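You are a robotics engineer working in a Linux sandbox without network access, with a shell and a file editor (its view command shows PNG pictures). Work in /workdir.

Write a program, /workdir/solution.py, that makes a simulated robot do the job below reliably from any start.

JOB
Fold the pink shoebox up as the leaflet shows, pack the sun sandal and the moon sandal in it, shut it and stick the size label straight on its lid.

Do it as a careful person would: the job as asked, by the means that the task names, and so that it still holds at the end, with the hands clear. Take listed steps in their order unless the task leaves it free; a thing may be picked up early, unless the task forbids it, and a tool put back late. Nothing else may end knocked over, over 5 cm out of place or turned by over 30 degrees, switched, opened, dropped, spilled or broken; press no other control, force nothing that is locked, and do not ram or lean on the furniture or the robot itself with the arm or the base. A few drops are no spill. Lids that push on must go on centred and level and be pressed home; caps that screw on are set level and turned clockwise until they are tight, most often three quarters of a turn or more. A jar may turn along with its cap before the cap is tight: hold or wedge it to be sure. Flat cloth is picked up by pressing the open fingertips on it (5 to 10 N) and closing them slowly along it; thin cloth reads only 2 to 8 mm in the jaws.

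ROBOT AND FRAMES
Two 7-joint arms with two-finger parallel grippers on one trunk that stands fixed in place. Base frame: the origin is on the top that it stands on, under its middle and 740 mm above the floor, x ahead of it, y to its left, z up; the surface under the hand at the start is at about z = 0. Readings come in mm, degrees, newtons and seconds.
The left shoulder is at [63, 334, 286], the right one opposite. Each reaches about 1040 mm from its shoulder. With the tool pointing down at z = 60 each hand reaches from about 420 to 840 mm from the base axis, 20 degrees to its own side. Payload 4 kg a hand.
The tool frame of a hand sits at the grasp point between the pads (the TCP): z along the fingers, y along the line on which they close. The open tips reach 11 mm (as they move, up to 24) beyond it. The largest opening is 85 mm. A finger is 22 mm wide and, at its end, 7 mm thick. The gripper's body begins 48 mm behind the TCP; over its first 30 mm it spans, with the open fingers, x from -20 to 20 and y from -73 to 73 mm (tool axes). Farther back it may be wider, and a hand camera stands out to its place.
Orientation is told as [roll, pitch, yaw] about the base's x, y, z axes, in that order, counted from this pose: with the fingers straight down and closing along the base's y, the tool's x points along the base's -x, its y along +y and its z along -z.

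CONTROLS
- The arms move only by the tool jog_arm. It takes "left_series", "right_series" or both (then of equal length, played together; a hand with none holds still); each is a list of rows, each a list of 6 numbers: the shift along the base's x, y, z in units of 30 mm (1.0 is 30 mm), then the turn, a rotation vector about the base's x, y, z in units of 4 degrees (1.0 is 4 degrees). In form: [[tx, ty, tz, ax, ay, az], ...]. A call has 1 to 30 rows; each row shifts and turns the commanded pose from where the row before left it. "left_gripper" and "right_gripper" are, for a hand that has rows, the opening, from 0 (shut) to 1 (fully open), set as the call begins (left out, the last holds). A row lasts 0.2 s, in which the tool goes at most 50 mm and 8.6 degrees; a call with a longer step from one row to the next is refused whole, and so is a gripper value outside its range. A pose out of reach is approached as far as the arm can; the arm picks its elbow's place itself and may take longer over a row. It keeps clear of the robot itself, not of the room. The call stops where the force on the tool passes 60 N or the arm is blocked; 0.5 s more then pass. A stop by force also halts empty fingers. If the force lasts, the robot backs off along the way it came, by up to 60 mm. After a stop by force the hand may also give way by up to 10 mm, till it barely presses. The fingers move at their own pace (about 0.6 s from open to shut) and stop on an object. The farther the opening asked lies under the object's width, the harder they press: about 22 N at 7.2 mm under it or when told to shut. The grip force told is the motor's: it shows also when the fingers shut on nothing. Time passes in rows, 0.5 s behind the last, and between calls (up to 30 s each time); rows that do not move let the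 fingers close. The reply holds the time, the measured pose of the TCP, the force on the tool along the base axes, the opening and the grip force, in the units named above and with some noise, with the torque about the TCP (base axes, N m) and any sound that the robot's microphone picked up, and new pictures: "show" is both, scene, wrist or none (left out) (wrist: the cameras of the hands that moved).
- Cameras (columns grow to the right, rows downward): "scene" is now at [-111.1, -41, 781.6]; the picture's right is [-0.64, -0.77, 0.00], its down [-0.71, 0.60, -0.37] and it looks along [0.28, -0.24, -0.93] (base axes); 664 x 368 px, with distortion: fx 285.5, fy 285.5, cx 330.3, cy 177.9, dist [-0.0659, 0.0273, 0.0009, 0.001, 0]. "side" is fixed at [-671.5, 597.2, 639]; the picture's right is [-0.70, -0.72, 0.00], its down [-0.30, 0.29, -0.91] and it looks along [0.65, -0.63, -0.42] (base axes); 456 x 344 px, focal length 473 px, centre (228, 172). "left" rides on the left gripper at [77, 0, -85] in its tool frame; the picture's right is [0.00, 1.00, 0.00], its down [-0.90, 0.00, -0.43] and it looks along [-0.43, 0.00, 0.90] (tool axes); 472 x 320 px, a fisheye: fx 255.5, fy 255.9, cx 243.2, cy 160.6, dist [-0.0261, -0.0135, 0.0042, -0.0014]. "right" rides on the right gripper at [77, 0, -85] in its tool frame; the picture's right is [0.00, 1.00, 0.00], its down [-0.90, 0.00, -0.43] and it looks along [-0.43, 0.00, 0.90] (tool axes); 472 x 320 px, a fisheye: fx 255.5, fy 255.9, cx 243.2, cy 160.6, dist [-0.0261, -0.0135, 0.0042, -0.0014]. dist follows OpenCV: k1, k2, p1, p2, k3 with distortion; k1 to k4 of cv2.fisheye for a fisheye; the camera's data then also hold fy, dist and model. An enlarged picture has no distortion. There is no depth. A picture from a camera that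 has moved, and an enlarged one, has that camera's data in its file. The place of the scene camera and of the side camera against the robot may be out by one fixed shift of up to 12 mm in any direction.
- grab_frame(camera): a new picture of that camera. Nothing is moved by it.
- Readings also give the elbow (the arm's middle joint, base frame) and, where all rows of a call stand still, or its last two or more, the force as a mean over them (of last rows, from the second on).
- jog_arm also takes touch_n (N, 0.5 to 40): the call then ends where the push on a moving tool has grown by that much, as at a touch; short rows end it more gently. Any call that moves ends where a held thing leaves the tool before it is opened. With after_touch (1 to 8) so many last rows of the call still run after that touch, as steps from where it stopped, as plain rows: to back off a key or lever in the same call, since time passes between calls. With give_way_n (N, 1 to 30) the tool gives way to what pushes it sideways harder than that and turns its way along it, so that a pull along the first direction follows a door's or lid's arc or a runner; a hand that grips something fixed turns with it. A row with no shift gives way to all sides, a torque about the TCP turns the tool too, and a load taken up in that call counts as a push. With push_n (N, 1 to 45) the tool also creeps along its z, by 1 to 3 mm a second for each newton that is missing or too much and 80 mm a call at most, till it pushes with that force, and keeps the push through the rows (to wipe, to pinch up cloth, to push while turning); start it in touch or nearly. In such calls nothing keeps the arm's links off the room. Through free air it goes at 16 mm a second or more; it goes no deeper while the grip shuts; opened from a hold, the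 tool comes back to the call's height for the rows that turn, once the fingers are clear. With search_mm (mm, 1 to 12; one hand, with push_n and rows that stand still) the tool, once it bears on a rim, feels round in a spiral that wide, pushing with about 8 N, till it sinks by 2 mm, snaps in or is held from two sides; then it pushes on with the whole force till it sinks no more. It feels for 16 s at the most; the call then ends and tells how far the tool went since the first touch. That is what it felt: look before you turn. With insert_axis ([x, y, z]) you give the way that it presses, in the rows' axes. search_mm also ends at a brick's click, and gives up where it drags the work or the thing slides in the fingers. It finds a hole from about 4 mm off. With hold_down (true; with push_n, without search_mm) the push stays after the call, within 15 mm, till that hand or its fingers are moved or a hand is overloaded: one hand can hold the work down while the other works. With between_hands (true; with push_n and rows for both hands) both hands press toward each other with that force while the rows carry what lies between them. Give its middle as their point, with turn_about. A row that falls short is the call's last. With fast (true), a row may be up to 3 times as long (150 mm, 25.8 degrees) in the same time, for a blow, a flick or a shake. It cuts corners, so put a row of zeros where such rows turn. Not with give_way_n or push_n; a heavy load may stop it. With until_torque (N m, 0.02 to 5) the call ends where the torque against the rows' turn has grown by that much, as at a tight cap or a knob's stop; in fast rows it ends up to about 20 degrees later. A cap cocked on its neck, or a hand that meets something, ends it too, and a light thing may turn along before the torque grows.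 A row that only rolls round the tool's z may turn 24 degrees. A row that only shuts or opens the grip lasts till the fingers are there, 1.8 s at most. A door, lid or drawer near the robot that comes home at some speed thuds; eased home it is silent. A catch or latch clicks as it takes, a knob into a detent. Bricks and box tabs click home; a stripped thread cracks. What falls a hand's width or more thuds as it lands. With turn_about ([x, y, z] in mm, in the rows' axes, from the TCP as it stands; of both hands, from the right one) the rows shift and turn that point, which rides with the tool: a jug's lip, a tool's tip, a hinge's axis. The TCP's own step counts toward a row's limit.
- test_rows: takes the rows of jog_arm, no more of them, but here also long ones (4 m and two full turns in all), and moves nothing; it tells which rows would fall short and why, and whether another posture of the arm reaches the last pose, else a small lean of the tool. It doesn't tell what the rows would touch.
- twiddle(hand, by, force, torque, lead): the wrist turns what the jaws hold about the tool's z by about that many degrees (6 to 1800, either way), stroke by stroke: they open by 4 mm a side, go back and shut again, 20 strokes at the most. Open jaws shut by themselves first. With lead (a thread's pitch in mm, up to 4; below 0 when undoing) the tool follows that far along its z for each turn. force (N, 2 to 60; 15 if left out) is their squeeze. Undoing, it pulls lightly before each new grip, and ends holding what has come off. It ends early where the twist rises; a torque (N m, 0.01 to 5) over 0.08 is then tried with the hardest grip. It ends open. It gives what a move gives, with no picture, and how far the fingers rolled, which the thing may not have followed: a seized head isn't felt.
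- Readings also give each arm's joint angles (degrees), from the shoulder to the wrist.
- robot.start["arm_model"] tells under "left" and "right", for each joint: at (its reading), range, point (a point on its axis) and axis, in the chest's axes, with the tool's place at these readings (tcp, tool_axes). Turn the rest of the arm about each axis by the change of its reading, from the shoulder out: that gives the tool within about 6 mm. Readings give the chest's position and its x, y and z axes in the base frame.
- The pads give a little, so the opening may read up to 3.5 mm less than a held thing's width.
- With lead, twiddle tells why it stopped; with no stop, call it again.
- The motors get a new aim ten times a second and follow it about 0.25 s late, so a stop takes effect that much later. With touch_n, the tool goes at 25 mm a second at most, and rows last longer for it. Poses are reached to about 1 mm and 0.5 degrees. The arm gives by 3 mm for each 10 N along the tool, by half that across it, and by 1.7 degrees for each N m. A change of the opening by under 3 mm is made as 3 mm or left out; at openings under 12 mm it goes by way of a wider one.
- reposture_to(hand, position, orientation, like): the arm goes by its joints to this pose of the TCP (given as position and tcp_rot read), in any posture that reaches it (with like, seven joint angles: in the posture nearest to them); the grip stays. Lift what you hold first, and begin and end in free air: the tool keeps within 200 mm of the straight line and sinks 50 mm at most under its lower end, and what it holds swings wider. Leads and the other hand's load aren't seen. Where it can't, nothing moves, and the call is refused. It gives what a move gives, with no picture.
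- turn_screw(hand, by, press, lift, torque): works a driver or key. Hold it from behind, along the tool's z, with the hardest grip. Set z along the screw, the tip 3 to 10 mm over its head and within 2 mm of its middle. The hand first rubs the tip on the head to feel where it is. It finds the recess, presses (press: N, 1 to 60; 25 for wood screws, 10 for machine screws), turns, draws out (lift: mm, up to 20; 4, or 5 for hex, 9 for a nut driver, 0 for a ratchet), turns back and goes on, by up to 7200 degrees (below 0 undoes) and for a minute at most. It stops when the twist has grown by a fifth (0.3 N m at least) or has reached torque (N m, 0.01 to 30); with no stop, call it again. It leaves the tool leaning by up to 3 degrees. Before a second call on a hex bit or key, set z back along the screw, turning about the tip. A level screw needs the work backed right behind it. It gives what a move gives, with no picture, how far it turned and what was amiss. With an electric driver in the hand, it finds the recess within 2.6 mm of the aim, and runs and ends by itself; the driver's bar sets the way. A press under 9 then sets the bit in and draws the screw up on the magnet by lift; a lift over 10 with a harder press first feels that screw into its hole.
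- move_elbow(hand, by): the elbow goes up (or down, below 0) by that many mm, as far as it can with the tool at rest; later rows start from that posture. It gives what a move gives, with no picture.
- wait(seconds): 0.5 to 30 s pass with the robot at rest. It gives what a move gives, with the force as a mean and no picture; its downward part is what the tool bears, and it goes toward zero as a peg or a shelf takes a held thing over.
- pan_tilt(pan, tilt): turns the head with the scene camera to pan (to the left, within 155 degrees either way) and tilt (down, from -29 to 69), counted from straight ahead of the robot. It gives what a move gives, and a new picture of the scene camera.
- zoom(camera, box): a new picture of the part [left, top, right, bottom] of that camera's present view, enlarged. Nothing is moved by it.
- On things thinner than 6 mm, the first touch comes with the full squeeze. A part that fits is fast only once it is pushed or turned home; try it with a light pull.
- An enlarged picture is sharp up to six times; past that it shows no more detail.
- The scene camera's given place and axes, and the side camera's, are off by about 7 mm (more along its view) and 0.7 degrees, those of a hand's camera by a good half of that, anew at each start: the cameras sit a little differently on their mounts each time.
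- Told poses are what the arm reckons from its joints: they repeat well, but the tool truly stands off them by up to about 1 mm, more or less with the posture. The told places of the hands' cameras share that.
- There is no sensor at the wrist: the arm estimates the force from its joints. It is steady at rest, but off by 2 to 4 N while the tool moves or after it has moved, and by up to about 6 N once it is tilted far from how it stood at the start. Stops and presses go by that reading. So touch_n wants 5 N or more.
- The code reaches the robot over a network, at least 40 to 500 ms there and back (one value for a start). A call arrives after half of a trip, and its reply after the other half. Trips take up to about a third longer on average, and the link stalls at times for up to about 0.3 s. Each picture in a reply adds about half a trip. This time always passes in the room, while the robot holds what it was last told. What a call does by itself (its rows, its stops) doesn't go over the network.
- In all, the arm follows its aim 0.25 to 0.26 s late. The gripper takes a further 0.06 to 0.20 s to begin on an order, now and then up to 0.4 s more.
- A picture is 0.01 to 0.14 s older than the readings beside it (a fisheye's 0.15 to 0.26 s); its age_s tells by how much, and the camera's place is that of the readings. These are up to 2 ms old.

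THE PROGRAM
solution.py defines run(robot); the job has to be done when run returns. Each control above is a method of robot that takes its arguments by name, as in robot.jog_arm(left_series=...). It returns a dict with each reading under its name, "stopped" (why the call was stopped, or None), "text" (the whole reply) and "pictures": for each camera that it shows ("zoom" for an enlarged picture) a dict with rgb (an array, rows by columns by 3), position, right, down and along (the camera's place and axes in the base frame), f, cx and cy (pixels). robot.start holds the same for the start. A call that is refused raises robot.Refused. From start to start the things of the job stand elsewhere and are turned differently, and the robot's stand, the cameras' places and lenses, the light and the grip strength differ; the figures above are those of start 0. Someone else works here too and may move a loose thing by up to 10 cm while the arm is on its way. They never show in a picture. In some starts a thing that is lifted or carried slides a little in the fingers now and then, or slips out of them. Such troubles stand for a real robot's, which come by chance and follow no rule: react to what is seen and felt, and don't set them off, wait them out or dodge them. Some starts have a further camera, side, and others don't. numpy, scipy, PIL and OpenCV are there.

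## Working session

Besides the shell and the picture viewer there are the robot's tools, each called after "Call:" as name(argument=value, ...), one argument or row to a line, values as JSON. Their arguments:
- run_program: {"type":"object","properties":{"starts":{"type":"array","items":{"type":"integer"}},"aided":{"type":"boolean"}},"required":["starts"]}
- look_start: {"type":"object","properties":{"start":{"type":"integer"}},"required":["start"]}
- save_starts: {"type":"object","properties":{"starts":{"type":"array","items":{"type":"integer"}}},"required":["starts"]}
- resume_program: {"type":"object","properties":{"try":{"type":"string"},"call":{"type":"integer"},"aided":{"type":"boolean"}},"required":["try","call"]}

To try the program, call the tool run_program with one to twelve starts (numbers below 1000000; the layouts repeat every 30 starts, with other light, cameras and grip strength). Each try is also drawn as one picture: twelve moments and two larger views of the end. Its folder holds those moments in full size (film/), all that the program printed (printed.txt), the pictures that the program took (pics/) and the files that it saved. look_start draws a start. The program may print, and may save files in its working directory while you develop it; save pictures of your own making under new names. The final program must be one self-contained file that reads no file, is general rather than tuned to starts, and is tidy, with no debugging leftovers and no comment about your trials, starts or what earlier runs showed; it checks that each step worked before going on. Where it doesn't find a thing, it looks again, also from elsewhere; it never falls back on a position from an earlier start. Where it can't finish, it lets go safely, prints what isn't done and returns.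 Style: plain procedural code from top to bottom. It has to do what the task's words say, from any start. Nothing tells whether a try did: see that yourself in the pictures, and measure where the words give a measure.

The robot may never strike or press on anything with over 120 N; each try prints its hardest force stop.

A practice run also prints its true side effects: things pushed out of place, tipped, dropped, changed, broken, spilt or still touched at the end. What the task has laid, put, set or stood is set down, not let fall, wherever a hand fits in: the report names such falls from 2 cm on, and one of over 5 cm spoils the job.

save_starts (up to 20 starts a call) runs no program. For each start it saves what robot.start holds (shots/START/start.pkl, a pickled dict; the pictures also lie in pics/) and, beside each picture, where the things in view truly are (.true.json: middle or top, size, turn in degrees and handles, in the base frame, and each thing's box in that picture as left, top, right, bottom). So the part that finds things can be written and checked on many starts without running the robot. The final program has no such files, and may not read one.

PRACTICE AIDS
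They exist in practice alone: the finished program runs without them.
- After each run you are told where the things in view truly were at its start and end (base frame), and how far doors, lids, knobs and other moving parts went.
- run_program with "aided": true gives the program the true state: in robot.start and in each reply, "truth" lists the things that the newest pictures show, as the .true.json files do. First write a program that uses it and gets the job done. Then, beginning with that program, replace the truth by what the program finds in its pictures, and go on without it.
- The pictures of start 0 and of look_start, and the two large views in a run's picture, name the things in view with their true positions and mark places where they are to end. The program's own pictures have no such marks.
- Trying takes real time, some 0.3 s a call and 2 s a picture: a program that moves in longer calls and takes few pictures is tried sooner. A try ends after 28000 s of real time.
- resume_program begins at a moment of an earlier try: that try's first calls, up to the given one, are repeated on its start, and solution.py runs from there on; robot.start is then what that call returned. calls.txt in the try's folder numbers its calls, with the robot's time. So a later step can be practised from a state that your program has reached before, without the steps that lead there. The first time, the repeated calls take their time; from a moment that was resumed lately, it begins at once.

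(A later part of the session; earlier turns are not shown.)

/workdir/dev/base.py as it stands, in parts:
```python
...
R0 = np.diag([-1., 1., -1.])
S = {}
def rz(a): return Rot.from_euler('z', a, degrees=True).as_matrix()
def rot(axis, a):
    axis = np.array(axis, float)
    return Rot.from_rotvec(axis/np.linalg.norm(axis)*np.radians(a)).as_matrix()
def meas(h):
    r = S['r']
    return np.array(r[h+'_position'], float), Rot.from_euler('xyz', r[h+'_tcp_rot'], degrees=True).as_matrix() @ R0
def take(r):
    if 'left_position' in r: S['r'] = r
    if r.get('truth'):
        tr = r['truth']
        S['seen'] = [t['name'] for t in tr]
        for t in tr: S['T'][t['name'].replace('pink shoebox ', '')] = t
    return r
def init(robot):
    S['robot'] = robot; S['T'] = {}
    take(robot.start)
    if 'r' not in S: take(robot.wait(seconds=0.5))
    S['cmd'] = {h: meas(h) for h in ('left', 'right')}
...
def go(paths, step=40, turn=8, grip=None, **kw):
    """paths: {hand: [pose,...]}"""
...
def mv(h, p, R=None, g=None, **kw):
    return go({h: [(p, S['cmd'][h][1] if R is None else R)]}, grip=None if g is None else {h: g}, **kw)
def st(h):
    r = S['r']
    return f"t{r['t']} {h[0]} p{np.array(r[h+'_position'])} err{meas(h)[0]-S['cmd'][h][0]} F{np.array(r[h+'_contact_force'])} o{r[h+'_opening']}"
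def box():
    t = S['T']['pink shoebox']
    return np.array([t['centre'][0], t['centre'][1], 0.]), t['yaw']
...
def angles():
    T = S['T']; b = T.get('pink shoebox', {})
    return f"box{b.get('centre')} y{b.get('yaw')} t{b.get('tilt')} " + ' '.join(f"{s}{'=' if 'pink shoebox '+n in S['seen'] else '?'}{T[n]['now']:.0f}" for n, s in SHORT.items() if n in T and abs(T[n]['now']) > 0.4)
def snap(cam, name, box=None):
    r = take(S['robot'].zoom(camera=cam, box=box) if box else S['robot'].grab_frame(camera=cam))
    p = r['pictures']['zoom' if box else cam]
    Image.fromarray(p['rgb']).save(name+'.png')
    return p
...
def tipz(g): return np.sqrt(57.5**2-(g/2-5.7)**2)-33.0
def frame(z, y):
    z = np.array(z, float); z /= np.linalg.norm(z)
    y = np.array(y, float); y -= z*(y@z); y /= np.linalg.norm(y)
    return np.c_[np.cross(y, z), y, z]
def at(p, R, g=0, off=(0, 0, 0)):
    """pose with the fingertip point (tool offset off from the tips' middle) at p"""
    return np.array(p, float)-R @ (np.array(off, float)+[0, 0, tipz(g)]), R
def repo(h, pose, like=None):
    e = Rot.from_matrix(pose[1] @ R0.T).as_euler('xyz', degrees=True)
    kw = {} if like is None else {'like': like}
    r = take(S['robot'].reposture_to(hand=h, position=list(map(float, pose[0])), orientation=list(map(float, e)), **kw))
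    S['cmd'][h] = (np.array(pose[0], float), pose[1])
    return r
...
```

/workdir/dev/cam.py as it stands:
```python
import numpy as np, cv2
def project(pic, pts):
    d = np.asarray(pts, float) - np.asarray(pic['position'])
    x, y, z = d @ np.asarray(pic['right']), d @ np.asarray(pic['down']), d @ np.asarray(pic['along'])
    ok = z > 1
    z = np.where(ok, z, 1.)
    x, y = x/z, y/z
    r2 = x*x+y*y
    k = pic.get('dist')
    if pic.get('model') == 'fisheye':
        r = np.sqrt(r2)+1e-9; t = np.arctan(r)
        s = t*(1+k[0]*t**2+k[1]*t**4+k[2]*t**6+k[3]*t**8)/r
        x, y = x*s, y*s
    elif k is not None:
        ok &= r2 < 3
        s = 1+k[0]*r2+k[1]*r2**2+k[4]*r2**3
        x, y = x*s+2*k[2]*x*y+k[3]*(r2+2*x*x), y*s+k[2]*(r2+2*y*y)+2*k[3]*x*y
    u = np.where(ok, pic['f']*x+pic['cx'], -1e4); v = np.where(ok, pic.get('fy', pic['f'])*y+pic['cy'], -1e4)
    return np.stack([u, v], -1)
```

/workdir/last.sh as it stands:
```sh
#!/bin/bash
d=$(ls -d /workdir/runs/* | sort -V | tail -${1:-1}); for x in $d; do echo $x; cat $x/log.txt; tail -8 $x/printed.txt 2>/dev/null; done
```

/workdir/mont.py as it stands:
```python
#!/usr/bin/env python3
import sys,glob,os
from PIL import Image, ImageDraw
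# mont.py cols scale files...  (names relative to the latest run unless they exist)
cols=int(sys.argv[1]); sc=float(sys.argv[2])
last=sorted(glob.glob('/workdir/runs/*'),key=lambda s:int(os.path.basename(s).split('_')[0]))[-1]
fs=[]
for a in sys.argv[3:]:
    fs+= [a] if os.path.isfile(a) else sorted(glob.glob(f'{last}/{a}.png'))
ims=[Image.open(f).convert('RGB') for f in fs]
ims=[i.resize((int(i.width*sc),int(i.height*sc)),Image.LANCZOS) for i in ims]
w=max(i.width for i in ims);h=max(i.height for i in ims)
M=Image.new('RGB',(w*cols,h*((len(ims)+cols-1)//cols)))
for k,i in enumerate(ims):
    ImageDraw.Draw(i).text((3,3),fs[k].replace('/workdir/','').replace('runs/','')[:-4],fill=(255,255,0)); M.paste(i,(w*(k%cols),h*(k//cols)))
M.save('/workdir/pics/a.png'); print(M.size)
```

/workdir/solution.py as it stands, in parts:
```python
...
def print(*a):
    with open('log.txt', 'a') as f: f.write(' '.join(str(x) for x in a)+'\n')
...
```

Call:
resume_program(
  try="008_start19",
  call=33,
  aided=true,
)

```text
start 19: the program ran to its end; ended at 244 s after 28 calls; force stops 0; side effects: tb box is still touched; picture: runs/009_start19/film.png
truly, at the start (base frame, mm): pink shoebox middle [404.0, 389.0, 1.0], turned 93.0 degrees; sun sandal middle [189.0, 113.0, 14.0], turned -178.0 degrees; pink shoebox inside top [400.0, 388.0, 2.0], turned 93.0 degrees; moon sandal middle [121.0, 232.0, 14.0], turned 103.0 degrees; size label middle [164.0, 675.0, 75.0], turned 61.0 degrees; pink shoebox left inner wall middle [416.0, 194.0, 1.0], turned to 0.0 degrees (shut 90.0, open 0.0); pink shoebox left wall top middle [413.0, 230.0, 1.0], turned to 0.0 degrees (shut 90.0, open 0.0); pink shoebox left outer wall middle [411.0, 266.0, 1.0], turned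 to -0.0 degrees (shut 90.0, open 0.0); pink shoebox left front ear middle [503.0, 282.0, 1.0], turned to -0.0 degrees (shut 90.0, open 0.0); pink shoebox right outer wall middle [397.0, 511.0, 1.0], turned to -0.0 degrees (shut 90.0, open 0.0); pink shoebox right wall top middle [395.0, 547.0, 1.0], turned to 0.0 degrees (shut 90.0, open 0.0); pink shoebox left back ear middle [318.0, 271.0, 1.0], turned to 0.0 degrees (shut 90.0, open 0.0); pink shoebox right back ear middle [305.0, 496.0, 1.0], turned to 0.0 degrees (shut 90.0, open 0.0); pink shoebox right inner wall middle [392.0, 583.0, 1.0], turned to 0.0 degrees (shut 90.0, open 0.0); pink shoebox right front ear middle [490.0, 507.0, 1.0], turned to -0.0 degrees (shut 90.0, open 0.0); pink shoebox back wall middle [310.0, 383.0, 1.0], turned to -0.0 degrees (shut 90.0, open 0.0)
truly, at the end (base frame, mm): pink shoebox middle [384.0, 279.0, 1.0], turned 88.0 degrees; sun sandal middle [185.0, 83.0, 14.0], turned -168.0 degrees; pink shoebox inside top [380.0, 279.0, 2.0], turned 88.0 degrees; moon sandal middle [81.0, 194.0, 14.0], turned 70.0 degrees; size label middle [164.0, 675.0, 75.0], turned 61.0 degrees; pink shoebox left outer wall middle [380.0, 157.0, 1.0], turned to 0.0 degrees (shut 90.0, open 0.0); pink shoebox front wall middle [440.0, 277.0, 34.0], turned to 97.0 degrees (shut 90.0, open 0.0); pink shoebox left back ear middle [288.0, 170.0, 1.0], turned to 0.6 degrees (shut 90.0, open 0.0); pink shoebox right front ear middle [461.0, 383.0, 35.0], turned to -40.8 degrees (shut 90.0, open 0.0); pink shoebox left wall top middle [378.0, 120.0, 1.0], turned to -0.1 degrees (shut 90.0, open 0.0); pink shoebox back wall middle [290.0, 283.0, 1.0], turned to 0.0 degrees (shut 90.0, open 0.0);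 pink shoebox left front ear middle [454.0, 170.0, 35.0], turned to -40.8 degrees (shut 90.0, open 0.0); pink shoebox left inner wall middle [377.0, 85.0, 1.0], turned to 0.0 degrees (shut 90.0, open 0.0); pink shoebox right outer wall middle [389.0, 402.0, 1.0], turned to 0.2 degrees (shut 90.0, open 0.0); pink shoebox left lid wing middle [192.0, 180.0, 1.0], turned to 0.0 degrees (shut 90.0, open 0.0); pink shoebox lid middle [197.0, 286.0, 1.0], turned to -0.0 degrees (shut 90.0, open 0.0)
truly, parts that move: pink shoebox left inner wall turns from 90 (shut) to 0 (open) degrees: 0 at the start, 0 to 0.1 on the way, 0 at the end; pink shoebox left wall top turns from 90 (shut) to 0 (open) degrees: 0 at the start, -0.1 to 0 on the way, -0.1 at the end; pink shoebox left outer wall turns from 90 (shut) to 0 (open) degrees: -0 at the start, -0 to 0.2 on the way, 0 at the end; pink shoebox left front ear turns from 90 (shut) to 0 (open) degrees: -0 at the start, -73.9 to -0 on the way, -40.8 at the end; pink shoebox right outer wall turns from 90 (shut) to 0 (open) degrees: -0 at the start, -0 to 0.3 on the way, 0.2 at the end; pink shoebox right wall top turns from 90 (shut) to 0 (open) degrees: 0 at the start, 0 to 0 on the way, -0 at the end; pink shoebox left back ear turns from 90 (shut) to 0 (open) degrees: 0 at the start, 0 to 0.6 on the way, 0.6 at the end; pink shoebox right back ear turns from 90 (shut) to 0 (open) degrees: 0 at the start, 0 to 0.5 on the way, 0.5 at the end
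```

```bash
cd /workdir; ./last.sh
```

```text
/workdir/runs/009_start19
90 30 t75.3 l p[471.  309.1  72.7] err[ 0.2  0.2 -0.1] F[ 2.6 -0.2  0.1] o0.0 box[388.0, 276.0, 1.0] y85.0 t0 F=90 lw=1
back t108.5 l p[509.8 305.6  57. ] err[0.3 0.1 0.3] F[ 1.8 -0.4 -0.3] o0.0 box[389.0, 276.0, 1.0] y85.0 t0 F=56 lw=1
110 0 t111.1 l p[452.3 310.1  70. ] err[ 0.2 -0.4  0.5] F[ 3.3  0.3 -0.8] o0.0 box[389.0, 276.0, 1.0] y85.0 t0 F=109 lw=1
back t113.8 l p[509.6 305.7  57.4] err[0.1 0.2 0.7] F[-1.   0.3 -0.9] o0.0 box[389.0, 276.0, 1.0] y85.0 t0 F=58 lw=1
110 5 t116.4 l p[452.7 310.5  69.8] err[ 0.6 -0.   0.3] F[ 1.7 -0.1 -0.8] o0.0 box[389.0, 276.0, 1.0] y85.0 t0 F=108 lw=1
back t124.7 l p[508.6 305.3  56.5] err[-0.9 -0.2 -0.2] F[-1.2  1.7  1. ] o0.0 box[389.0, 276.0, 1.0] y85.0 t0 F=61 lw=1
110 30 t127.3 l p[451.8 310.7  70.1] err[-0.3  0.2  0.6] F[ 1.1  1.8 -0.2] o0.0 box[389.0, 276.0, 1.0] y85.0 t0 F=109 lw=1
back t160.5 l p[509.4 305.9  57. ] err[-0.1  0.4  0.3] F[ 0.5 -0.2  0. ] o0.0 box[389.0, 276.0, 1.0] y86.0 t0 F=61 lw=1
130 0 t163.2 l p[435.2 312.1  61. ] err[-0.4  0.1  1. ] F[ 2.2 -1.4 -0.3] o0.0 box[389.0, 276.0, 1.0] y86.0 t0 F=129 lw=1
back t165.8 l p[509.  305.9  56.4] err[-0.5  0.4 -0.3] F[ 0.6 -0.4 -0.2] o0.0 box[389.0, 276.0, 1.0] y86.0 t0 F=67 lw=1
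130 10 t168.4 l p[435.3 312.   60.4] err[-0.3  0.   0.4] F[ 2.8 -0.1  0.1] o0.0 box[389.0, 276.0, 1.0] y86.0 t0 F=129 lw=1
back t181.7 l p[509.2 305.6  57.2] err[-0.3  0.1  0.5] F[ 0.4  0.8 -0.4] o0.0 box[389.0, 276.0, 1.0] y86.0 t0 F=76 lw=1
150 0 t184.3 l p[420.1 313.3  51.9] err[ 2.5 -0.3  2.6] F[6.3 0.6 2. ] o0.0 box[385.0, 278.0, 1.0] y87.0 t0 F=144 lfe=-10 rfe=-10 lbe=1 lw?1
back t186.9 l p[509.2 306.3  56.4] err[-0.3  0.8 -0.3] F[ 0.   1.  -0.8] o0.0 box[385.0, 278.0, 1.0] y87.0 t0 F=79 lbe=1
165 0 t189.6 l p[417.1 313.6  44.8] err[ 4.9 -0.4  8.7] F[ 7.3  0.7 17.5] o0.0 box[384.0, 279.0, 1.0] y88.0 t0 F=151 lfe=-24 rfe=-24 lbe=1 rbe=0
back t192.2 l p[502.1 305.8  63.2] err[-0.1 -0.4  0.3] F[ 0.6 -0.4  0.4] o0.0 box[384.0, 279.0, 1.0] y88.0 t0 F=84 lfe=-16 rfe=-16 lbe=1 rbe?0
165 10 t194.8 l p[414.1 313.9  43.6] err[ 1.9 -0.1  7.5] F[ 1.6  0.1 15.3] o0.0 box[384.0, 279.0, 1.0] y88.0 t0 F=154 lfe=-35 rfe=-35 lbe=1 rbe=0
back t208.1 l p[501.8 306.   62.3] err[-0.4 -0.2 -0.6] F[ 0.3 -1.  -0.6] o0.0 box[384.0, 279.0, 1.0] y88.0 t0 F=96 lfe=-39 rfe=-39 lbe=1 rbe?0
175 0 t210.7 l p[412.  313.8  35.2] err[ 1.5 -0.4  8.6] F[ 1.9 -1.  16.9] o0.0 box[384.0, 279.0, 1.0] y88.0 t0 F=164 lfe=-74 rfe=-74 lbe=1 rbe=0
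back t213.3 l p[494.3 306.3  67.8] err[ 0.3 -0.6  0.1] F[-0.2 -0.4 -0.6] o0.0 box[384.0, 279.0, 1.0] y88.0 t0 F=97 lfe=-41 rfe=-41 lbe=1 rbe?0
box[384.0, 279.0, 1.0] y88.0 t0 F=97 lfe=-41 rfe=-41 lbe=1 rbe?0
```

```bash
cd /workdir
python3 - <<'E'
import pickle,numpy as np
from scipy.spatial.transform import Rotation as Rot
np.set_printoptions(precision=3,suppress=True)
for s in (0,9):
  m=pickle.load(open(f'shots/{s}/start.pkl','rb'))['arm_model']
  for h in m:
    a=m[h];P=np.array(a['point']+[a['tcp']]);A=np.array(a['axis']);T=np.array(a['tool_axes']).T
    for i in range(7):
        R=Rot.from_rotvec(-A[i]/np.linalg.norm(A[i])*np.radians(a['at'][i])).as_matrix()
        P[i+1:]=(P[i+1:]-P[i])@R.T+P[i];A[i+1:]=A[i+1:]@R.T;T=R@T
    print(h,P.round(1).tolist(),A.round(2).tolist(),T.round(3).tolist())
E
```

```text
left [[60.0, 330.0, -128.3], [60.0, 335.4, 0.0], [60.0, 341.8, 210.5], [60.0, 335.3, 420.8], [59.9, 329.0, 629.2], [59.9, 328.8, 735.2], [59.9, 328.7, 902.7], [59.8, 328.7, 1044.7]] [[0.0, 0.0, -1.0], [0.0, 1.0, 0.0], [-0.0, 0.0, 1.0], [0.0, 1.0, 0.0], [-0.0, 0.0, 1.0], [0.0, 1.0, 0.0], [-0.0, 0.0, 1.0]] [[-1.0, -0.0, -0.0], [0.0, -1.0, 0.0], [-0.0, 0.0, 1.0]]
right [[60.0, -330.0, -128.3], [60.1, -335.3, 0.0], [60.0, -341.8, 210.4], [60.0, -335.4, 420.8], [60.0, -329.0, 629.2], [60.0, -328.9, 735.2], [60.0, -328.7, 902.6], [60.0, -328.7, 1044.7]] [[0.0, 0.0, 1.0], [-0.0, 1.0, 0.0], [-0.0, -0.0, -1.0], [0.0, 1.0, 0.0], [-0.0, 0.0, -1.0], [0.0, 1.0, 0.0], [0.0, 0.0, -1.0]] [[-1.0, -0.0, -0.0], [0.0, -1.0, -0.0], [-0.0, -0.0, 1.0]]
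left [[60.0, 330.0, -128.3], [60.0, 335.3, 0.0], [60.0, 341.7, 210.4], [60.0, 335.3, 420.8], [60.0, 329.0, 629.2], [59.9, 328.8, 735.1], [59.9, 328.6, 902.6], [59.9, 328.6, 1044.6]] [[0.0, 0.0, -1.0], [0.0, 1.0, 0.0], [-0.0, 0.0, 1.0], [0.0, 1.0, -0.0], [-0.0, 0.0, 1.0], [0.0, 1.0, -0.0], [0.0, 0.0, 1.0]] [[-1.0, -0.0, 0.0], [0.0, -1.0, 0.0], [0.0, 0.0, 1.0]]
right [[60.0, -330.0, -128.3], [60.1, -335.4, 0.0], [60.1, -341.7, 210.4], [59.9, -335.4, 420.8], [60.0, -329.0, 629.2], [60.0, -328.8, 735.2], [59.9, -328.6, 902.6], [60.0, -328.5, 1044.7]] [[0.0, 0.0, 1.0], [-0.0, 1.0, 0.0], [0.0, -0.0, -1.0], [0.0, 1.0, -0.0], [0.0, -0.0, -1.0], [-0.0, 1.0, -0.0], [-0.0, -0.0, -1.0]] [[-1.0, -0.0, 0.0], [0.0, -1.0, 0.0], [0.0, 0.0, 1.0]]
```

```bash
cd /workdir; cat > dev/kin.py <<'E'
SIDE = {'left': 1, 'right': -1}
SHOULDER = {'left': np.array([60., 330., 285.7]), 'right': np.array([60., -330., 285.7])}
UPPER, FORE, HAND = 420.8, 314.4, 309.5
QMAX = np.array([175., 126, 175, 145, 175, 117, 175])
def rzs(a):
    c, s, o = np.cos(a), np.sin(a), np.zeros_like(a)
    return np.stack([c, -s, o, s, c, o, o, o, o+1], -1).reshape(np.shape(a)+(3, 3))
def rys(a):
    c, s, o = np.cos(a), np.sin(a), np.zeros_like(a)
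    return np.stack([c, o, s, o, o+1, o, -s, o, c], -1).reshape(np.shape(a)+(3, 3))
def wrap(a): return (a+180) % 360-180
def ik(h, p, R, q3=0., flip=1):
    s = SIDE[h]
    w = p-HAND*R[..., 2]-SHOULDER[h]
    d = np.linalg.norm(w, axis=-1)
    q4 = np.arccos(np.clip((d*d-UPPER**2-FORE**2)/(2*UPPER*FORE), -1, 1))
    a3 = s*np.radians(q3)+0*q4
    x, y, z = FORE*np.sin(q4)*np.cos(a3), FORE*np.sin(q4)*np.sin(a3), UPPER+FORE*np.cos(q4)
    q2 = np.arccos(np.clip(w[..., 2]/np.hypot(x, z), -1, 1))-np.arctan2(x, z)
    a1 = np.arctan2(w[..., 1], w[..., 0])-np.arctan2(y, x*np.cos(q2)+z*np.sin(q2))
    M = np.swapaxes(rzs(a1) @ rys(q2) @ rzs(a3) @ rys(q4), -1, -2) @ R @ np.diag([-1., -1, 1])
    q6 = flip*np.arccos(np.clip(M[..., 2, 2], -1, 1))
    a5 = np.arctan2(flip*M[..., 1, 2], flip*M[..., 0, 2])
    a7 = np.arctan2(flip*M[..., 2, 1], -flip*M[..., 2, 0])
    return wrap(np.degrees(np.stack([-s*a1, q2, s*a3, q4, s*a5, q6, s*a7], -1)))
def joints(h): return np.array(S['r'][h+'_joint angles'])
def prep(h, poses):
    p = np.array([a[0] for a in poses]); R = np.array([a[1] for a in poses])
    best = None
    for q3 in (0, 30, -30):
        for f in (1, -1):
            q = ik(h, p, R, q3, f); q2 = ik(h, p, R, q3, -f)
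            for i in range(1, len(q)):
                if np.abs(wrap(q2[i]-q[i-1])).sum() < np.abs(wrap(q[i]-q[i-1])).sum(): q[i] = q2[i]
                q[i] = q[i-1]+wrap(q[i]-q[i-1])
            m = (QMAX-np.abs(q))[:, [4, 6]].min()-abs(q3)*0.5
            if best is None or m > best[0]: best = m, q
    print('prep', h, best[0].round(), best[1][0], np.abs(best[1]).max(0))
    r = repo(h, poses[0], list(map(float, best[1][0]))); print('  got', joints(h), st(h))
E
cat > dev/e1.py <<'E'
def run(robot):
    init(robot)
    S['pic_side'] = robot.start['pictures']['side']
    c, yaw = box(); B = rz(yaw)
    P = lambda u, v, z: c + B @ np.array([u, v, z], float)
    h = 'left'; o = 'right'
    mv(o, [400, -300, 300], g=0)
    # sandals away
    for n, to in (('sun sandal', [380, -130]), ('moon sandal', [320, -130])):
        t = S['T'][n]; R = frame([0, 0, -1], rz(t['yaw']) @ [1, 0, 0])
        if R[1, 1] < 0: R = rz(180) @ R
        p = np.array(t['centre'][:2]+[0.])
        mv(o, S['cmd'][o][0], g=80)
        prep(o, [(p+[0, 0, 200], R)])
        mv(o, p+[0, 0, 27]); mv(o, p+[0, 0, 27], g=40); print(st(o))
        go({o: [(p+[0, 0, 100], R), (to+[100], R0), (to+[28], R0)]}); print(st(o), joints(o))
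        mv(o, to+[28], g=60); mv(o, to+[250])
    mv(h, P(0, 60, 40), g=70)
    mv(h, P(0, 60, tipz(70)+2-6), step=5); print(st(h))
    for i in range(4):
        mv(h, S['cmd'][h][0]+[-25, -60, 0], step=15); print(st(h), angles())
    mv(h, S['cmd'][h][0], rz(-30) @ R0, turn=4); print(st(h), angles())
    mv(h, S['cmd'][h][0], rz(-0) @ R0, turn=4); print(st(h), angles(), joints(h))
    mv(h, S['cmd'][h][0]+[0, 0, 100], show='both'); print(angles())
    c, yaw = box(); B = rz(yaw)
    def pose(a, g, dz):
        R = rot(B @ [-1, 0, 0], a) @ frame([0, 0, -1], B @ [0, -1, 0])
        return at(P(30, -54, 2+dz), R, g, (0, -g/2-(6 if a > 0 else 0), 0))[0]+(B @ [0, 6, 0] if a > 0 else 0), R
    prep(h, [pose(0, 80, 80), pose(50, 80, 0)])
    go({h: [pose(-1.5, 80, 5)]}, grip={h: 80}); print(st(h))
    go({h: [pose(-1.5, 80, -4)]}, step=3); print(st(h))
    go({h: [pose(-1.5, 73, -4)]*3}, grip={h: 70}); print(st(h), angles())
    for a in (5, 15, 30, 45, 55):
        go({h: [pose(a, 73, -4)]}, turn=3); print(a, st(h), angles(), joints(h))
    take(robot.wait(seconds=4)); snap('left', 'w')
    go({h: [pose(55, 73, 0)]*3}, grip={h: 85}); print(st(h), angles())
    go({h: [pose(55, 73, 60)]}); print(st(h), angles())
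E
cat > mk.sh <<'E'
#!/bin/bash
cd /workdir; cat dev/cam.py dev/base.py dev/kin.py "$@" > solution.py
E
chmod +x mk.sh; ./mk.sh dev/e1.py
```

```text
(no output)
```

Call:
run_program(
  starts=[19],
  aided=true,
)

```text
start 19: the program crashed; ended at 24 s after 10 calls; force stops 0; side effects: none; picture: runs/010_start19/film.png
truly, at the start (base frame, mm): pink shoebox middle [404.0, 389.0, 1.0], turned 93.0 degrees; sun sandal middle [189.0, 113.0, 14.0], turned -178.0 degrees; pink shoebox inside top [400.0, 388.0, 2.0], turned 93.0 degrees; moon sandal middle [121.0, 232.0, 14.0], turned 103.0 degrees; size label middle [164.0, 675.0, 75.0], turned 61.0 degrees; pink shoebox left inner wall middle [416.0, 194.0, 1.0], turned to 0.0 degrees (shut 90.0, open 0.0); pink shoebox left wall top middle [413.0, 230.0, 1.0], turned to 0.0 degrees (shut 90.0, open 0.0); pink shoebox left outer wall middle [411.0, 266.0, 1.0], turned to -0.0 degrees (shut 90.0, open 0.0); pink shoebox left front ear middle [503.0, 282.0, 1.0], turned to -0.0 degrees (shut 90.0, open 0.0); pink shoebox right outer wall middle [397.0, 511.0, 1.0], turned to -0.0 degrees (shut 90.0, open 0.0); pink shoebox right wall top middle [395.0, 547.0, 1.0], turned to 0.0 degrees (shut 90.0, open 0.0); pink shoebox left back ear middle [318.0, 271.0, 1.0], turned to 0.0 degrees (shut 90.0, open 0.0); pink shoebox right back ear middle [305.0, 496.0, 1.0], turned to 0.0 degrees (shut 90.0, open 0.0); pink shoebox right inner wall middle [392.0, 583.0, 1.0], turned to 0.0 degrees (shut 90.0, open 0.0); pink shoebox right front ear middle [490.0, 507.0, 1.0], turned to -0.0 degrees (shut 90.0, open 0.0); pink shoebox back wall middle [310.0, 383.0, 1.0], turned to -0.0 degrees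 (shut 90.0, open 0.0)
truly, at the end (base frame, mm): pink shoebox middle [404.0, 389.0, 1.0], turned 93.0 degrees; sun sandal middle [380.0, -130.0, 14.0], turned -90.0 degrees; pink shoebox inside top [400.0, 388.0, 2.0], turned 93.0 degrees; moon sandal middle [121.0, 232.0, 14.0], turned 103.0 degrees; size label middle [164.0, 675.0, 75.0], turned 61.0 degrees; orange t-shirt middle [195.0, -254.0, 26.0], its own corners (two of the hem, then the upper outer ends) [[177.0, -246.0, 1.0], [211.0, -305.0, 1.0], [233.0, -341.0, 5.0], [129.0, -181.0, 1.0]], the middle of its top edge [195.0, -369.0, 1.0], 24% lying open; pink shoebox right outer wall middle [397.0, 511.0, 1.0], turned to -0.0 degrees (shut 90.0, open 0.0); pink shoebox right wall top middle [395.0, 547.0, 1.0], turned to 0.0 degrees (shut 90.0, open 0.0); pink shoebox right back ear middle [305.0, 496.0, 1.0], turned to 0.0 degrees (shut 90.0, open 0.0); pink shoebox right inner wall middle [392.0, 583.0, 1.0], turned to 0.0 degrees (shut 90.0, open 0.0); pink shoebox right front ear middle [490.0, 507.0, 1.0], turned to -0.0 degrees (shut 90.0, open 0.0); pink shoebox back wall middle [310.0, 383.0, 1.0], turned to -0.0 degrees (shut 90.0, open 0.0); pink shoebox front wall middle [497.0, 394.0, 1.0], turned to -0.0 degrees (shut 90.0, open 0.0); pink shoebox right lid wing middle [210.0, 483.0, 1.0], turned to 0.0 degrees (shut 90.0, open 0.0); pink shoebox lid middle [217.0, 377.0, 1.0], turned to -0.0 degrees (shut 90.0, open 0.0); pink shoebox left outer wall middle [411.0, 266.0, 1.0], turned to -0.0 degrees (shut 90.0, open 0.0)
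truly, parts that move: pink shoebox left inner wall turns from 90 (shut) to 0 (open) degrees: 0 at the start, 0 to 0 on the way, 0 at the end; pink shoebox left wall top turns from 90 (shut) to 0 (open) degrees: 0 at the start, 0 to 0 on the way, 0 at the end; pink shoebox left outer wall turns from 90 (shut) to 0 (open) degrees: -0 at the start, -0 to -0 on the way, -0 at the end; pink shoebox left front ear turns from 90 (shut) to 0 (open) degrees: -0 at the start, -0 to -0 on the way, -0 at the end; pink shoebox right outer wall turns from 90 (shut) to 0 (open) degrees: -0 at the start, -0 to -0 on the way, -0 at the end; pink shoebox right wall top turns from 90 (shut) to 0 (open) degrees: 0 at the start, 0 to 0 on the way, 0 at the end; pink shoebox left back ear turns from 90 (shut) to 0 (open) degrees: 0 at the start, 0 to 0 on the way, 0 at the end; pink shoebox right back ear turns from 90 (shut) to 0 (open) degrees: 0 at the start, 0 to 0 on the way, 0 at the end
Traceback (most recent call last):
  File "solution.py", line 168, in run
    prep(o, [(p+[0, 0, 200], R)])
    ~~~~^^^^^^^^^^^^^^^^^^^^^^^^^
  File "solution.py", line 154, in prep
    r = repo(h, poses[0], list(map(float, best[1][0]))); print('  got', joints(h), st(h))
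  File "solution.py", line 105, in repo
    r = take(S['robot'].reposture_to(hand=h, position=list(map(float, pose[0])), orientation=list(map(float, e)), **kw))
             ~~~~~~~~~~~~~~~~~~~~~~~^^^^^^^^^^^^^^^^^^^^^^^^^^^^^^^^^^^^^^^^^^^^^^^^^^^^^^^^^^^^^^^^^^^^^^^^^^^^^^^^^^^
Refused: it found no way there; nothing moved
```

```bash
cd /workdir; ./last.sh
```

```text
/workdir/runs/010_start19
prep right 157.0 [73.8 26.4  0.  92.8  0.  60.8 18.2] [73.8 26.4  0.  92.8  0.  60.8 18.2]
  got [72.5 26.4 -1.7 92.9  0.9 60.7 17.7] t13.0 r p[189.1 112.6 199.6] err[ 0.1 -0.4 -0.4] F[-1.3 -0.2  1.2] o80.0
t16.4 r p[188.4 112.4  27.3] err[-0.6 -0.6  0.3] F[-0.9 -0.3  0.9] o44.4
t20.0 r p[ 380.9 -130.1   28.4] err[ 0.9 -0.1  0.4] F[-2.3 -0.3 -0.6] o44.4 [ 17.1  38.6 -20.6 118.8  28.9  27.5 120.2]
prep right 66.0 [ 83.8  39.5   0.   69.3   0.   71.3 109.2] [ 83.8  39.5   0.   69.3   0.   71.3 109.2]
    r = take(S['robot'].reposture_to(hand=h, position=list(map(float, pose[0])), orientation=list(map(float, e)), **kw))
             ~~~~~~~~~~~~~~~~~~~~~~~^^^^^^^^^^^^^^^^^^^^^^^^^^^^^^^^^^^^^^^^^^^^^^^^^^^^^^^^^^^^^^^^^^^^^^^^^^^^^^^^^^^
           ~~~~~~~~~~~~^^
Refused: it found no way there; nothing moved
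```

```bash
cd /workdir; python3 - <<'E'
s=open('dev/e1.py').read()
a=s.index("    mv(o, [400, -300"); b=s.index("    mv(h, P(0, 60, 40)")
s=s[:a]+s[b:]
s=s.replace("    S['pic_side'] = robot.start['pictures']['side']\n","    go({'left': [S['cmd']['left']]}, show='both')\n")
open('dev/e1.py','w').write(s)
E
./mk.sh dev/e1.py
```

```text
(no output)
```

Call:
resume_program(
  try="010_start19",
  call=9,
  aided=true,
)

```text
start 19: the program ran to its end; ended at 65 s after 23 calls; force stops 0; side effects: none; picture: runs/011_start19/film.png
truly, at the start (base frame, mm): pink shoebox middle [404.0, 389.0, 1.0], turned 93.0 degrees; sun sandal middle [189.0, 113.0, 14.0], turned -178.0 degrees; pink shoebox inside top [400.0, 388.0, 2.0], turned 93.0 degrees; moon sandal middle [121.0, 232.0, 14.0], turned 103.0 degrees; size label middle [164.0, 675.0, 75.0], turned 61.0 degrees; pink shoebox left inner wall middle [416.0, 194.0, 1.0], turned to 0.0 degrees (shut 90.0, open 0.0); pink shoebox left wall top middle [413.0, 230.0, 1.0], turned to 0.0 degrees (shut 90.0, open 0.0); pink shoebox left outer wall middle [411.0, 266.0, 1.0], turned to -0.0 degrees (shut 90.0, open 0.0); pink shoebox left front ear middle [503.0, 282.0, 1.0], turned to -0.0 degrees (shut 90.0, open 0.0); pink shoebox right outer wall middle [397.0, 511.0, 1.0], turned to -0.0 degrees (shut 90.0, open 0.0); pink shoebox right wall top middle [395.0, 547.0, 1.0], turned to 0.0 degrees (shut 90.0, open 0.0); pink shoebox left back ear middle [318.0, 271.0, 1.0], turned to 0.0 degrees (shut 90.0, open 0.0); pink shoebox right back ear middle [305.0, 496.0, 1.0], turned to 0.0 degrees (shut 90.0, open 0.0); pink shoebox right inner wall middle [392.0, 583.0, 1.0], turned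 to 0.0 degrees (shut 90.0, open 0.0); pink shoebox right front ear middle [490.0, 507.0, 1.0], turned to -0.0 degrees (shut 90.0, open 0.0); pink shoebox back wall middle [310.0, 383.0, 1.0], turned to -0.0 degrees (shut 90.0, open 0.0)
truly, at the end (base frame, mm): pink shoebox middle [337.0, 181.0, 1.0], turned 77.0 degrees; sun sandal middle [380.0, -130.0, 14.0], turned -90.0 degrees; pink shoebox inside top [333.0, 182.0, 2.0], turned 77.0 degrees; moon sandal middle [31.0, 129.0, 14.0], turned 56.0 degrees; size label middle [164.0, 675.0, 75.0], turned 61.0 degrees; pink shoebox front wall middle [428.0, 161.0, 1.0], turned to 0.1 degrees (shut 90.0, open 0.0); pink shoebox right front ear middle [451.0, 271.0, 1.0], turned to 0.1 degrees (shut 90.0, open 0.0); pink shoebox right outer wall middle [363.0, 301.0, 1.0], turned to 0.0 degrees (shut 90.0, open 0.0); pink shoebox left front ear middle [402.0, 51.0, 1.0], turned to 0.2 degrees (shut 90.0, open 0.0); pink shoebox right wall top middle [371.0, 336.0, 1.0], turned to 0.0 degrees (shut 90.0, open 0.0); pink shoebox left outer wall middle [310.0, 62.0, 1.0], turned to 0.0 degrees (shut 90.0, open 0.0); pink shoebox back wall middle [245.0, 202.0, 1.0], turned to -0.0 degrees (shut 90.0, open 0.0); pink shoebox right inner wall middle [379.0, 371.0, 1.0], turned to -0.0 degrees (shut 90.0, open 0.0); pink shoebox right back ear middle [271.0, 311.0, 1.0], turned to 1.0 degrees (shut 90.0, open 0.0); pink shoebox left wall top middle [302.0, 26.0, 1.0], turned to 0.0 degrees (shut 90.0, open 0.0); pink shoebox left back ear middle [222.0, 91.0, 1.0], turned to 0.1 degrees (shut 90.0, open 0.0)
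truly, parts that move: pink shoebox left inner wall turns from 90 (shut) to 0 (open) degrees: 0 at the start, -0.1 to 0 on the way, -0 at the end; pink shoebox left wall top turns from 90 (shut) to 0 (open) degrees: 0 at the start, -0.1 to 0 on the way, 0 at the end; pink shoebox left outer wall turns from 90 (shut) to 0 (open) degrees: -0 at the start, -0 to 0.1 on the way, 0 at the end; pink shoebox left front ear turns from 90 (shut) to 0 (open) degrees: -0 at the start, -0 to 0.2 on the way, 0.2 at the end; pink shoebox right outer wall turns from 90 (shut) to 0 (open) degrees: -0 at the start, -0 to 0.1 on the way, 0 at the end; pink shoebox right wall top turns from 90 (shut) to 0 (open) degrees: 0 at the start, 0 to 0 on the way, 0 at the end; pink shoebox left back ear turns from 90 (shut) to 0 (open) degrees: 0 at the start, 0 to 0.7 on the way, 0.1 at the end; pink shoebox right back ear turns from 90 (shut) to 0 (open) degrees: 0 at the start, 0 to 1 on the way, 1 at the end
```

```bash
cd /workdir; ./last.sh
```

```text
/workdir/runs/011_start19
t29.3 l p[343.6 385.9  16.9] err[-0.5  0.   4.4] F[-1.9  0.4 14.5] o73.6
t31.1 l p[322.  328.6  16.8] err[2.9 2.7 4.3] F[ 3.   6.4 13.6] o72.9 box[391.0, 361.0, 1.0] y94.0 t0 lbe=0 rbe=0 lw=1 rw=0
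t32.7 l p[295.3 268.6  16.7] err[1.2 2.7 4.2] F[ 1.4  5.1 16. ] o73.1 box[367.0, 305.0, 1.0] y92.0 t0 lbe=1 rbe=1 lw=1 rw=0
t34.8 l p[270.3 208.2  16.3] err[1.2 2.3 3.8] F[ 3.1  4.6 18.1] o74.1 box[344.0, 245.0, 1.0] y87.0 t0 lbe=1 rbe=1 lw=1 rw?0
t36.4 l p[245.3 153.1  14.9] err[1.2 7.2 2.4] F[ 4.7 11.5 23.5] o76.4 box[326.0, 200.0, 1.0] y83.0 t0 rbe=1 lw=1 rw?0
t38.6 l p[243.7 147.4  15.6] err[-0.4  1.5  3.1] F[ 0.2  0.9 11.5] o74.1 box[337.0, 179.0, 1.0] y74.0 t0 rbe=1 lw=1 rw=1
t40.9 l p[243.9 145.9  14.4] err[-0.2  0.   1.9] F[0.1 0.3 7. ] o74.3 box[334.0, 183.0, 1.0] y77.0 t0 rbe=1 lw=1 rw=1 [  58.4   34.1   18.3  142.2  -65.    11.3 -158.1]
STOP stopped in row 2 (left hand): the held thing left the tool; the commanded pose is now the measured one
box[334.0, 184.0, 1.0] y77.0 t0 rbe=1 lw=1 rw=1
prep left 67.0 [ 20.3  29.1   0.  113.2   0.   37.7 -97.3] [ 34.2  70.6   0.  164.3  16.5 102.4 107.7]
  got [ 21.1  29.2   1.3 113.1  -1.1  37.9 -96.1] t46.8 l p[432.4 192.2  94.9] err[ 0.1  0.1 -0.2] F[-0.3 -0.2  0. ] o69.7
t47.8 l p[432.6 192.4  19.1] err[-0.1  0.4  0. ] F[0.1 0.7 0.6] o80.5
t49.0 l p[433.4 192.   13.2] err[ 0.7 -0.   3.1] F[-1.2  0.8  6.2] o81.7
t50.2 l p[430.8 192.5  16.4] err[ 1.5 -0.3  3.8] F[0.  1.8 8.4] o72.9 box[335.0, 183.0, 1.0] y77.0 t0 rbe=1 lw?1 rw?1
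5 t51.5 l p[429.1 193.1  20.5] err[ 1.6 -0.1  3.3] F[1.5 0.  5.8] o72.5 box[335.0, 183.0, 1.0] y77.0 t0 F=7 rbe=1 lw?1 rw?1 [ 22.1  37.    2.  121.7  -2.3  16.6 -95.4]
STOP stopped in row 4 (left hand): the held thing left the tool; the commanded pose is now the measured one
15 t53.2 l p[423.4 194.3  26. ] err[0. 0. 0.] F[-0.4 -0.7  1.8] o70.4 box[335.0, 183.0, 1.0] y77.0 t0 rbe=1 lw?1 rw?1 [ 24.   34.7   3.1 131.   -2.6   1.3 -96. ]
30 t55.3 l p[416.5 195.8  31.1] err[ 0.7 -0.1 -1.6] F[-1.2 -2.   2. ] o70.8 box[337.0, 182.0, 1.0] y77.0 t0 rbe=1 lw?1 rw?1 [  7.6  40.6 -23.5 144.9 -33.8 -36.4 -66. ]
45 t56.5 l p[416.7 195.8  32.3] err[10.6 -2.3 -6.8] F[-1.8 -1.2  3.2] o70.8 box[338.0, 181.0, 1.0] y77.0 t0 rbe=1 lw?1 rw?1 [-11.2  53.1 -53.1 144.7 -53.3 -54.8 -42.3]
55 t58.0 l p[416.6 195.4  32.5] err[17.7 -4.4 -9.2] F[-2.4 -1.6  2.4] o70.8 box[338.0, 181.0, 1.0] y77.0 t0 rbe=1 lw?1 rw?1 [-17.5  64.2 -67.5 144.5 -59.7 -69.  -32.7]
t64.2 l p[416.8 196.4  35.1] err[ 17.9  -3.4 -10.6] F[-0.7 -2.2 -0.7] o84.9 box[337.0, 181.0, 1.0] y77.0 t0 rbe=1 lw?1 rw?1
t65.2 l p[416.7 195.3  95.4] err[ 17.8  -4.5 -10.3] F[-0.6 -1.4 -1.3] o84.9 box[337.0, 181.0, 1.0] y77.0 t0 rbe=1 lw?1 rw?1
```

```bash
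cd /workdir; tail -2 runs/011_start19/calls.txt; cat > dev/e1.py <<'E'
def run(robot):
    init(robot)
    h = 'left'; o = 'right'
    mv(h, [450, 300, 200], rz(170) @ R0, g=0, show='both'); S['cmd'][h] = meas(h)
    c, yaw = box(); B = rz(yaw)
    P = lambda u, v, z: c + B @ np.array([u, v, z], float)
    Rh = frame(B @ [0.7, -0.2, -1], B @ [0, -1, 0])
    ph = at(P(30, 35, 2), Rh, 0, (0, 0, 0))
    print('cam', Rh[:, 0])
    mv(o, S['cmd'][o][0], g=0)
    prep(o, [(ph[0]+[0, 0, 150], Rh), ph])
    go({o: [(ph[0]+[0, 0, 15], Rh)]})
    go({o: [(ph[0]+[0, 0, -2], Rh)]}, step=4); print(st(o), angles())
    R = frame(B @ [0, 0.1, -1], B @ [0, -1, 0])
    off = (0, -6.5, 0)
    prep(h, [at(P(30, -135, 100), R, 0, off)])
    go({h: [at(P(30, -135, 5), R, 0, off)]}, show='both')
    for z in (1, 0, -1):
        go({h: [at(P(30, -133, z), R, 0, off)]}); print(z, st(h))
    for v in (-128, -126, -124, -122):
        go({h: [at(P(30, v, -1), R, 0, off)]}); print(v, st(h), angles())
    def arc(a, r=62.5): return at(P(30, -60-r*np.cos(np.radians(a)), r*np.sin(np.radians(a))), R, 0, off)
    b = 0
    for a in (10, 20, 40, 60, 90, 115, 135):
        go({h: [arc(x) for x in np.linspace(b, a, 6)[1:]]}); print(a, st(h), angles()); b = a
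    take(robot.wait(seconds=4)); snap('left', 'w')
    go({h: [arc(135, 90), arc(90, 120)]}); print('off', st(h), angles())
E
./mk.sh dev/e1.py
```

```text
31 64.2 s jog_arm
32 65.2 s jog_arm
```

Call:
resume_program(
  try="011_start19",
  call=32,
  aided=true,
)

```text
start 19: the program ran to its end; ended at 118 s after 24 calls; force stops 0; side effects: tb box is still touched; picture: runs/012_start19/film.png
truly, at the start (base frame, mm): pink shoebox middle [404.0, 389.0, 1.0], turned 93.0 degrees; sun sandal middle [189.0, 113.0, 14.0], turned -178.0 degrees; pink shoebox inside top [400.0, 388.0, 2.0], turned 93.0 degrees; moon sandal middle [121.0, 232.0, 14.0], turned 103.0 degrees; size label middle [164.0, 675.0, 75.0], turned 61.0 degrees; pink shoebox left inner wall middle [416.0, 194.0, 1.0], turned to 0.0 degrees (shut 90.0, open 0.0); pink shoebox left wall top middle [413.0, 230.0, 1.0], turned to 0.0 degrees (shut 90.0, open 0.0); pink shoebox left outer wall middle [411.0, 266.0, 1.0], turned to -0.0 degrees (shut 90.0, open 0.0); pink shoebox left front ear middle [503.0, 282.0, 1.0], turned to -0.0 degrees (shut 90.0, open 0.0); pink shoebox right outer wall middle [397.0, 511.0, 1.0], turned to -0.0 degrees (shut 90.0, open 0.0); pink shoebox right wall top middle [395.0, 547.0, 1.0], turned to 0.0 degrees (shut 90.0, open 0.0); pink shoebox left back ear middle [318.0, 271.0, 1.0], turned to 0.0 degrees (shut 90.0, open 0.0); pink shoebox right back ear middle [305.0, 496.0, 1.0], turned to 0.0 degrees (shut 90.0, open 0.0); pink shoebox right inner wall middle [392.0, 583.0, 1.0], turned to 0.0 degrees (shut 90.0, open 0.0); pink shoebox right front ear middle [490.0, 507.0, 1.0], turned to -0.0 degrees (shut 90.0, open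 0.0); pink shoebox back wall middle [310.0, 383.0, 1.0], turned to -0.0 degrees (shut 90.0, open 0.0)
truly, at the end (base frame, mm): pink shoebox middle [336.0, 184.0, 1.0], turned 77.0 degrees; sun sandal middle [380.0, -130.0, 14.0], turned -90.0 degrees; pink shoebox inside top [332.0, 184.0, 2.0], turned 77.0 degrees; moon sandal middle [31.0, 129.0, 14.0], turned 56.0 degrees; size label middle [164.0, 675.0, 75.0], turned 61.0 degrees; pink shoebox back wall middle [244.0, 204.0, 1.0], turned to 0.0 degrees (shut 90.0, open 0.0); pink shoebox right back ear middle [270.0, 314.0, 1.0], turned to 0.9 degrees (shut 90.0, open 0.0); pink shoebox right outer wall middle [362.0, 303.0, 1.0], turned to 0.0 degrees (shut 90.0, open 0.0); pink shoebox front wall middle [427.0, 163.0, 1.0], turned to 0.0 degrees (shut 90.0, open 0.0); pink shoebox left back ear middle [221.0, 94.0, 1.0], turned to 0.1 degrees (shut 90.0, open 0.0); pink shoebox left outer wall middle [309.0, 64.0, 1.0], turned to 0.1 degrees (shut 90.0, open 0.0); pink shoebox right wall top middle [370.0, 338.0, 1.0], turned to 0.0 degrees (shut 90.0, open 0.0); pink shoebox lid middle [153.0, 224.0, 1.0], turned to -0.0 degrees (shut 90.0, open 0.0); pink shoebox right front ear middle [451.0, 273.0, 1.0], turned to 0.1 degrees (shut 90.0, open 0.0); pink shoebox right lid wing middle [175.0, 328.0, 1.0], turned to 1.0 degrees (shut 90.0, open 0.0); pink shoebox left wall top middle [301.0, 29.0, 1.0], turned to 0.0 degrees (shut 90.0, open 0.0)
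truly, parts that move: pink shoebox left inner wall turns from 90 (shut) to 0 (open) degrees: 0 at the start, -0.1 to 0 on the way, -0 at the end; pink shoebox left wall top turns from 90 (shut) to 0 (open) degrees: 0 at the start, -0.1 to 0 on the way, 0 at the end; pink shoebox left outer wall turns from 90 (shut) to 0 (open) degrees: -0 at the start, -0 to 0.1 on the way, 0.1 at the end; pink shoebox left front ear turns from 90 (shut) to 0 (open) degrees: -0 at the start, -0 to 0.2 on the way, 0.1 at the end; pink shoebox right outer wall turns from 90 (shut) to 0 (open) degrees: -0 at the start, -0 to 0.1 on the way, 0 at the end; pink shoebox right wall top turns from 90 (shut) to 0 (open) degrees: 0 at the start, 0 to 0 on the way, 0 at the end; pink shoebox left back ear turns from 90 (shut) to 0 (open) degrees: 0 at the start, 0 to 0.7 on the way, 0.1 at the end; pink shoebox right back ear turns from 90 (shut) to 0 (open) degrees: 0 at the start, 0 to 1 on the way, 0.9 at the end
```

```bash
cd /workdir; ./last.sh
```

```text
/workdir/runs/012_start19
cam [0.2 0.8 0.6]
prep right 141.0 [ 67.7  28.1   0.  110.3  34.3   6.9 -26.5] [ 67.7  47.4   0.  114.6  34.3  18.3  26.5]
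  got [ 68.1  28.1   0.9 110.4  30.2   6.4 -22.3] t79.3 r p[302.9 205.1 170.7] err[ 0.2 -0.5 -0.9] F[-1.1  0.2  0.9] o0.0
t82.3 r p[303.4 206.1  27.4] err[0.7 0.5 7.8] F[-1.  -4.6 14.1] o0.0 box[337.0, 182.0, 1.0] y77.0 t0 rbe=1 rw=1
prep left 82.0 [ 38.3  37.6  30.   95.1 -20.9  59.  -77.8] [38.3 37.6 30.  95.1 20.9 59.  77.8]
  got [ 37.4  36.5  28.6  95.8 -19.7  58.8 -78.3] t93.4 l p[483.9 177.7 123.4] err[-0.  -0.2 -0. ] F[ 0.8 -0.7 -2.2] o0.0
1 t95.5 l p[481.9 178.7  24.3] err[-0.1  0.4 -0.1] F[ 1.9  0.  -0.3] o0.0
0 t96.4 l p[482.2 178.2  24.2] err[ 0.2 -0.1  0.8] F[ 2.1 -0.2  0.9] o0.0
-1 t97.2 l p[482.2 178.2  24.2] err[ 0.2 -0.1  1.8] F[1.3 0.3 3.9] o0.0
-128 t98.0 l p[479.1 178.7  24.3] err[ 2.  -0.7  1.9] F[ 4.  -0.4  2.3] o0.0 box[337.0, 182.0, 1.0] y77.0 t0 rbe=1 rw=1
-126 t98.9 l p[476.7 179.4  24.2] err[ 1.5 -0.5  1.8] F[4.5 0.3 2.9] o0.0 box[337.0, 182.0, 1.0] y77.0 t0 rbe=1 rw=1
-124 t99.7 l p[475.5 179.9  24. ] err[ 2.3 -0.4  1.6] F[ 5.6 -0.4  2.6] o0.0 box[337.0, 182.0, 1.0] y77.0 t0 rbe=1 rw=1
-122 t100.5 l p[474.8 179.9  24.2] err[ 3.5 -0.9  1.8] F[ 7.  -0.9  1.9] o0.0 box[337.0, 182.0, 1.0] y77.0 t0 rbe=1 rw=1
10 t102.2 l p[473.  180.6  34.3] err[ 2.2 -0.3 -0. ] F[ 3.5  0.3 -2.8] o0.0 box[336.0, 183.0, 1.0] y77.0 t0 F=8 rbe=1 rw=1
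20 t103.8 l p[467.9 181.   44.6] err[-0.2 -0.5 -0.2] F[ 0.6 -0.4 -1.3] o0.0 box[336.0, 183.0, 1.0] y77.0 t0 rbe=1 rw=1
40 t105.4 l p[457.5 183.7  63.3] err[-0.  -0.3 -0.3] F[ 2.2  0.2 -1.3] o0.0 box[336.0, 183.0, 1.0] y77.0 t0 rbe=1 rw=1
60 t107.1 l p[441.3 187.   77.4] err[-0.  -0.7 -0.2] F[ 1.7  0.4 -0.1] o0.0 box[336.0, 183.0, 1.0] y77.0 t0 rbe=1 rw=1
90 t108.7 l p[410.6 194.5  85.4] err[-0.3 -0.2 -0.5] F[ 2.7 -1.  -0.5] o0.0 box[336.0, 183.0, 1.0] y77.0 t0 rbe=1 rw=1
115 t110.3 l p[384.5 200.6  80.1] err[-0.6 -0.1  0. ] F[ 1.2 -2.2  0.5] o0.0 box[336.0, 183.0, 1.0] y77.0 t0 rbe=1 rw=1
135 t112.0 l p[367.9 204.5  67.5] err[ 0.1 -0.2 -0.1] F[ 0.  -0.5 -0.3] o0.0 box[336.0, 183.0, 1.0] y77.0 t0 rbe=1 rw=1
off t118.3 l p[410.2 195.4 143.9] err[-0.7  0.7  0.5] F[-1.1 -1.1 -0.4] o0.0 box[336.0, 184.0, 1.0] y77.0 t0 rbe=1 rw=1
```

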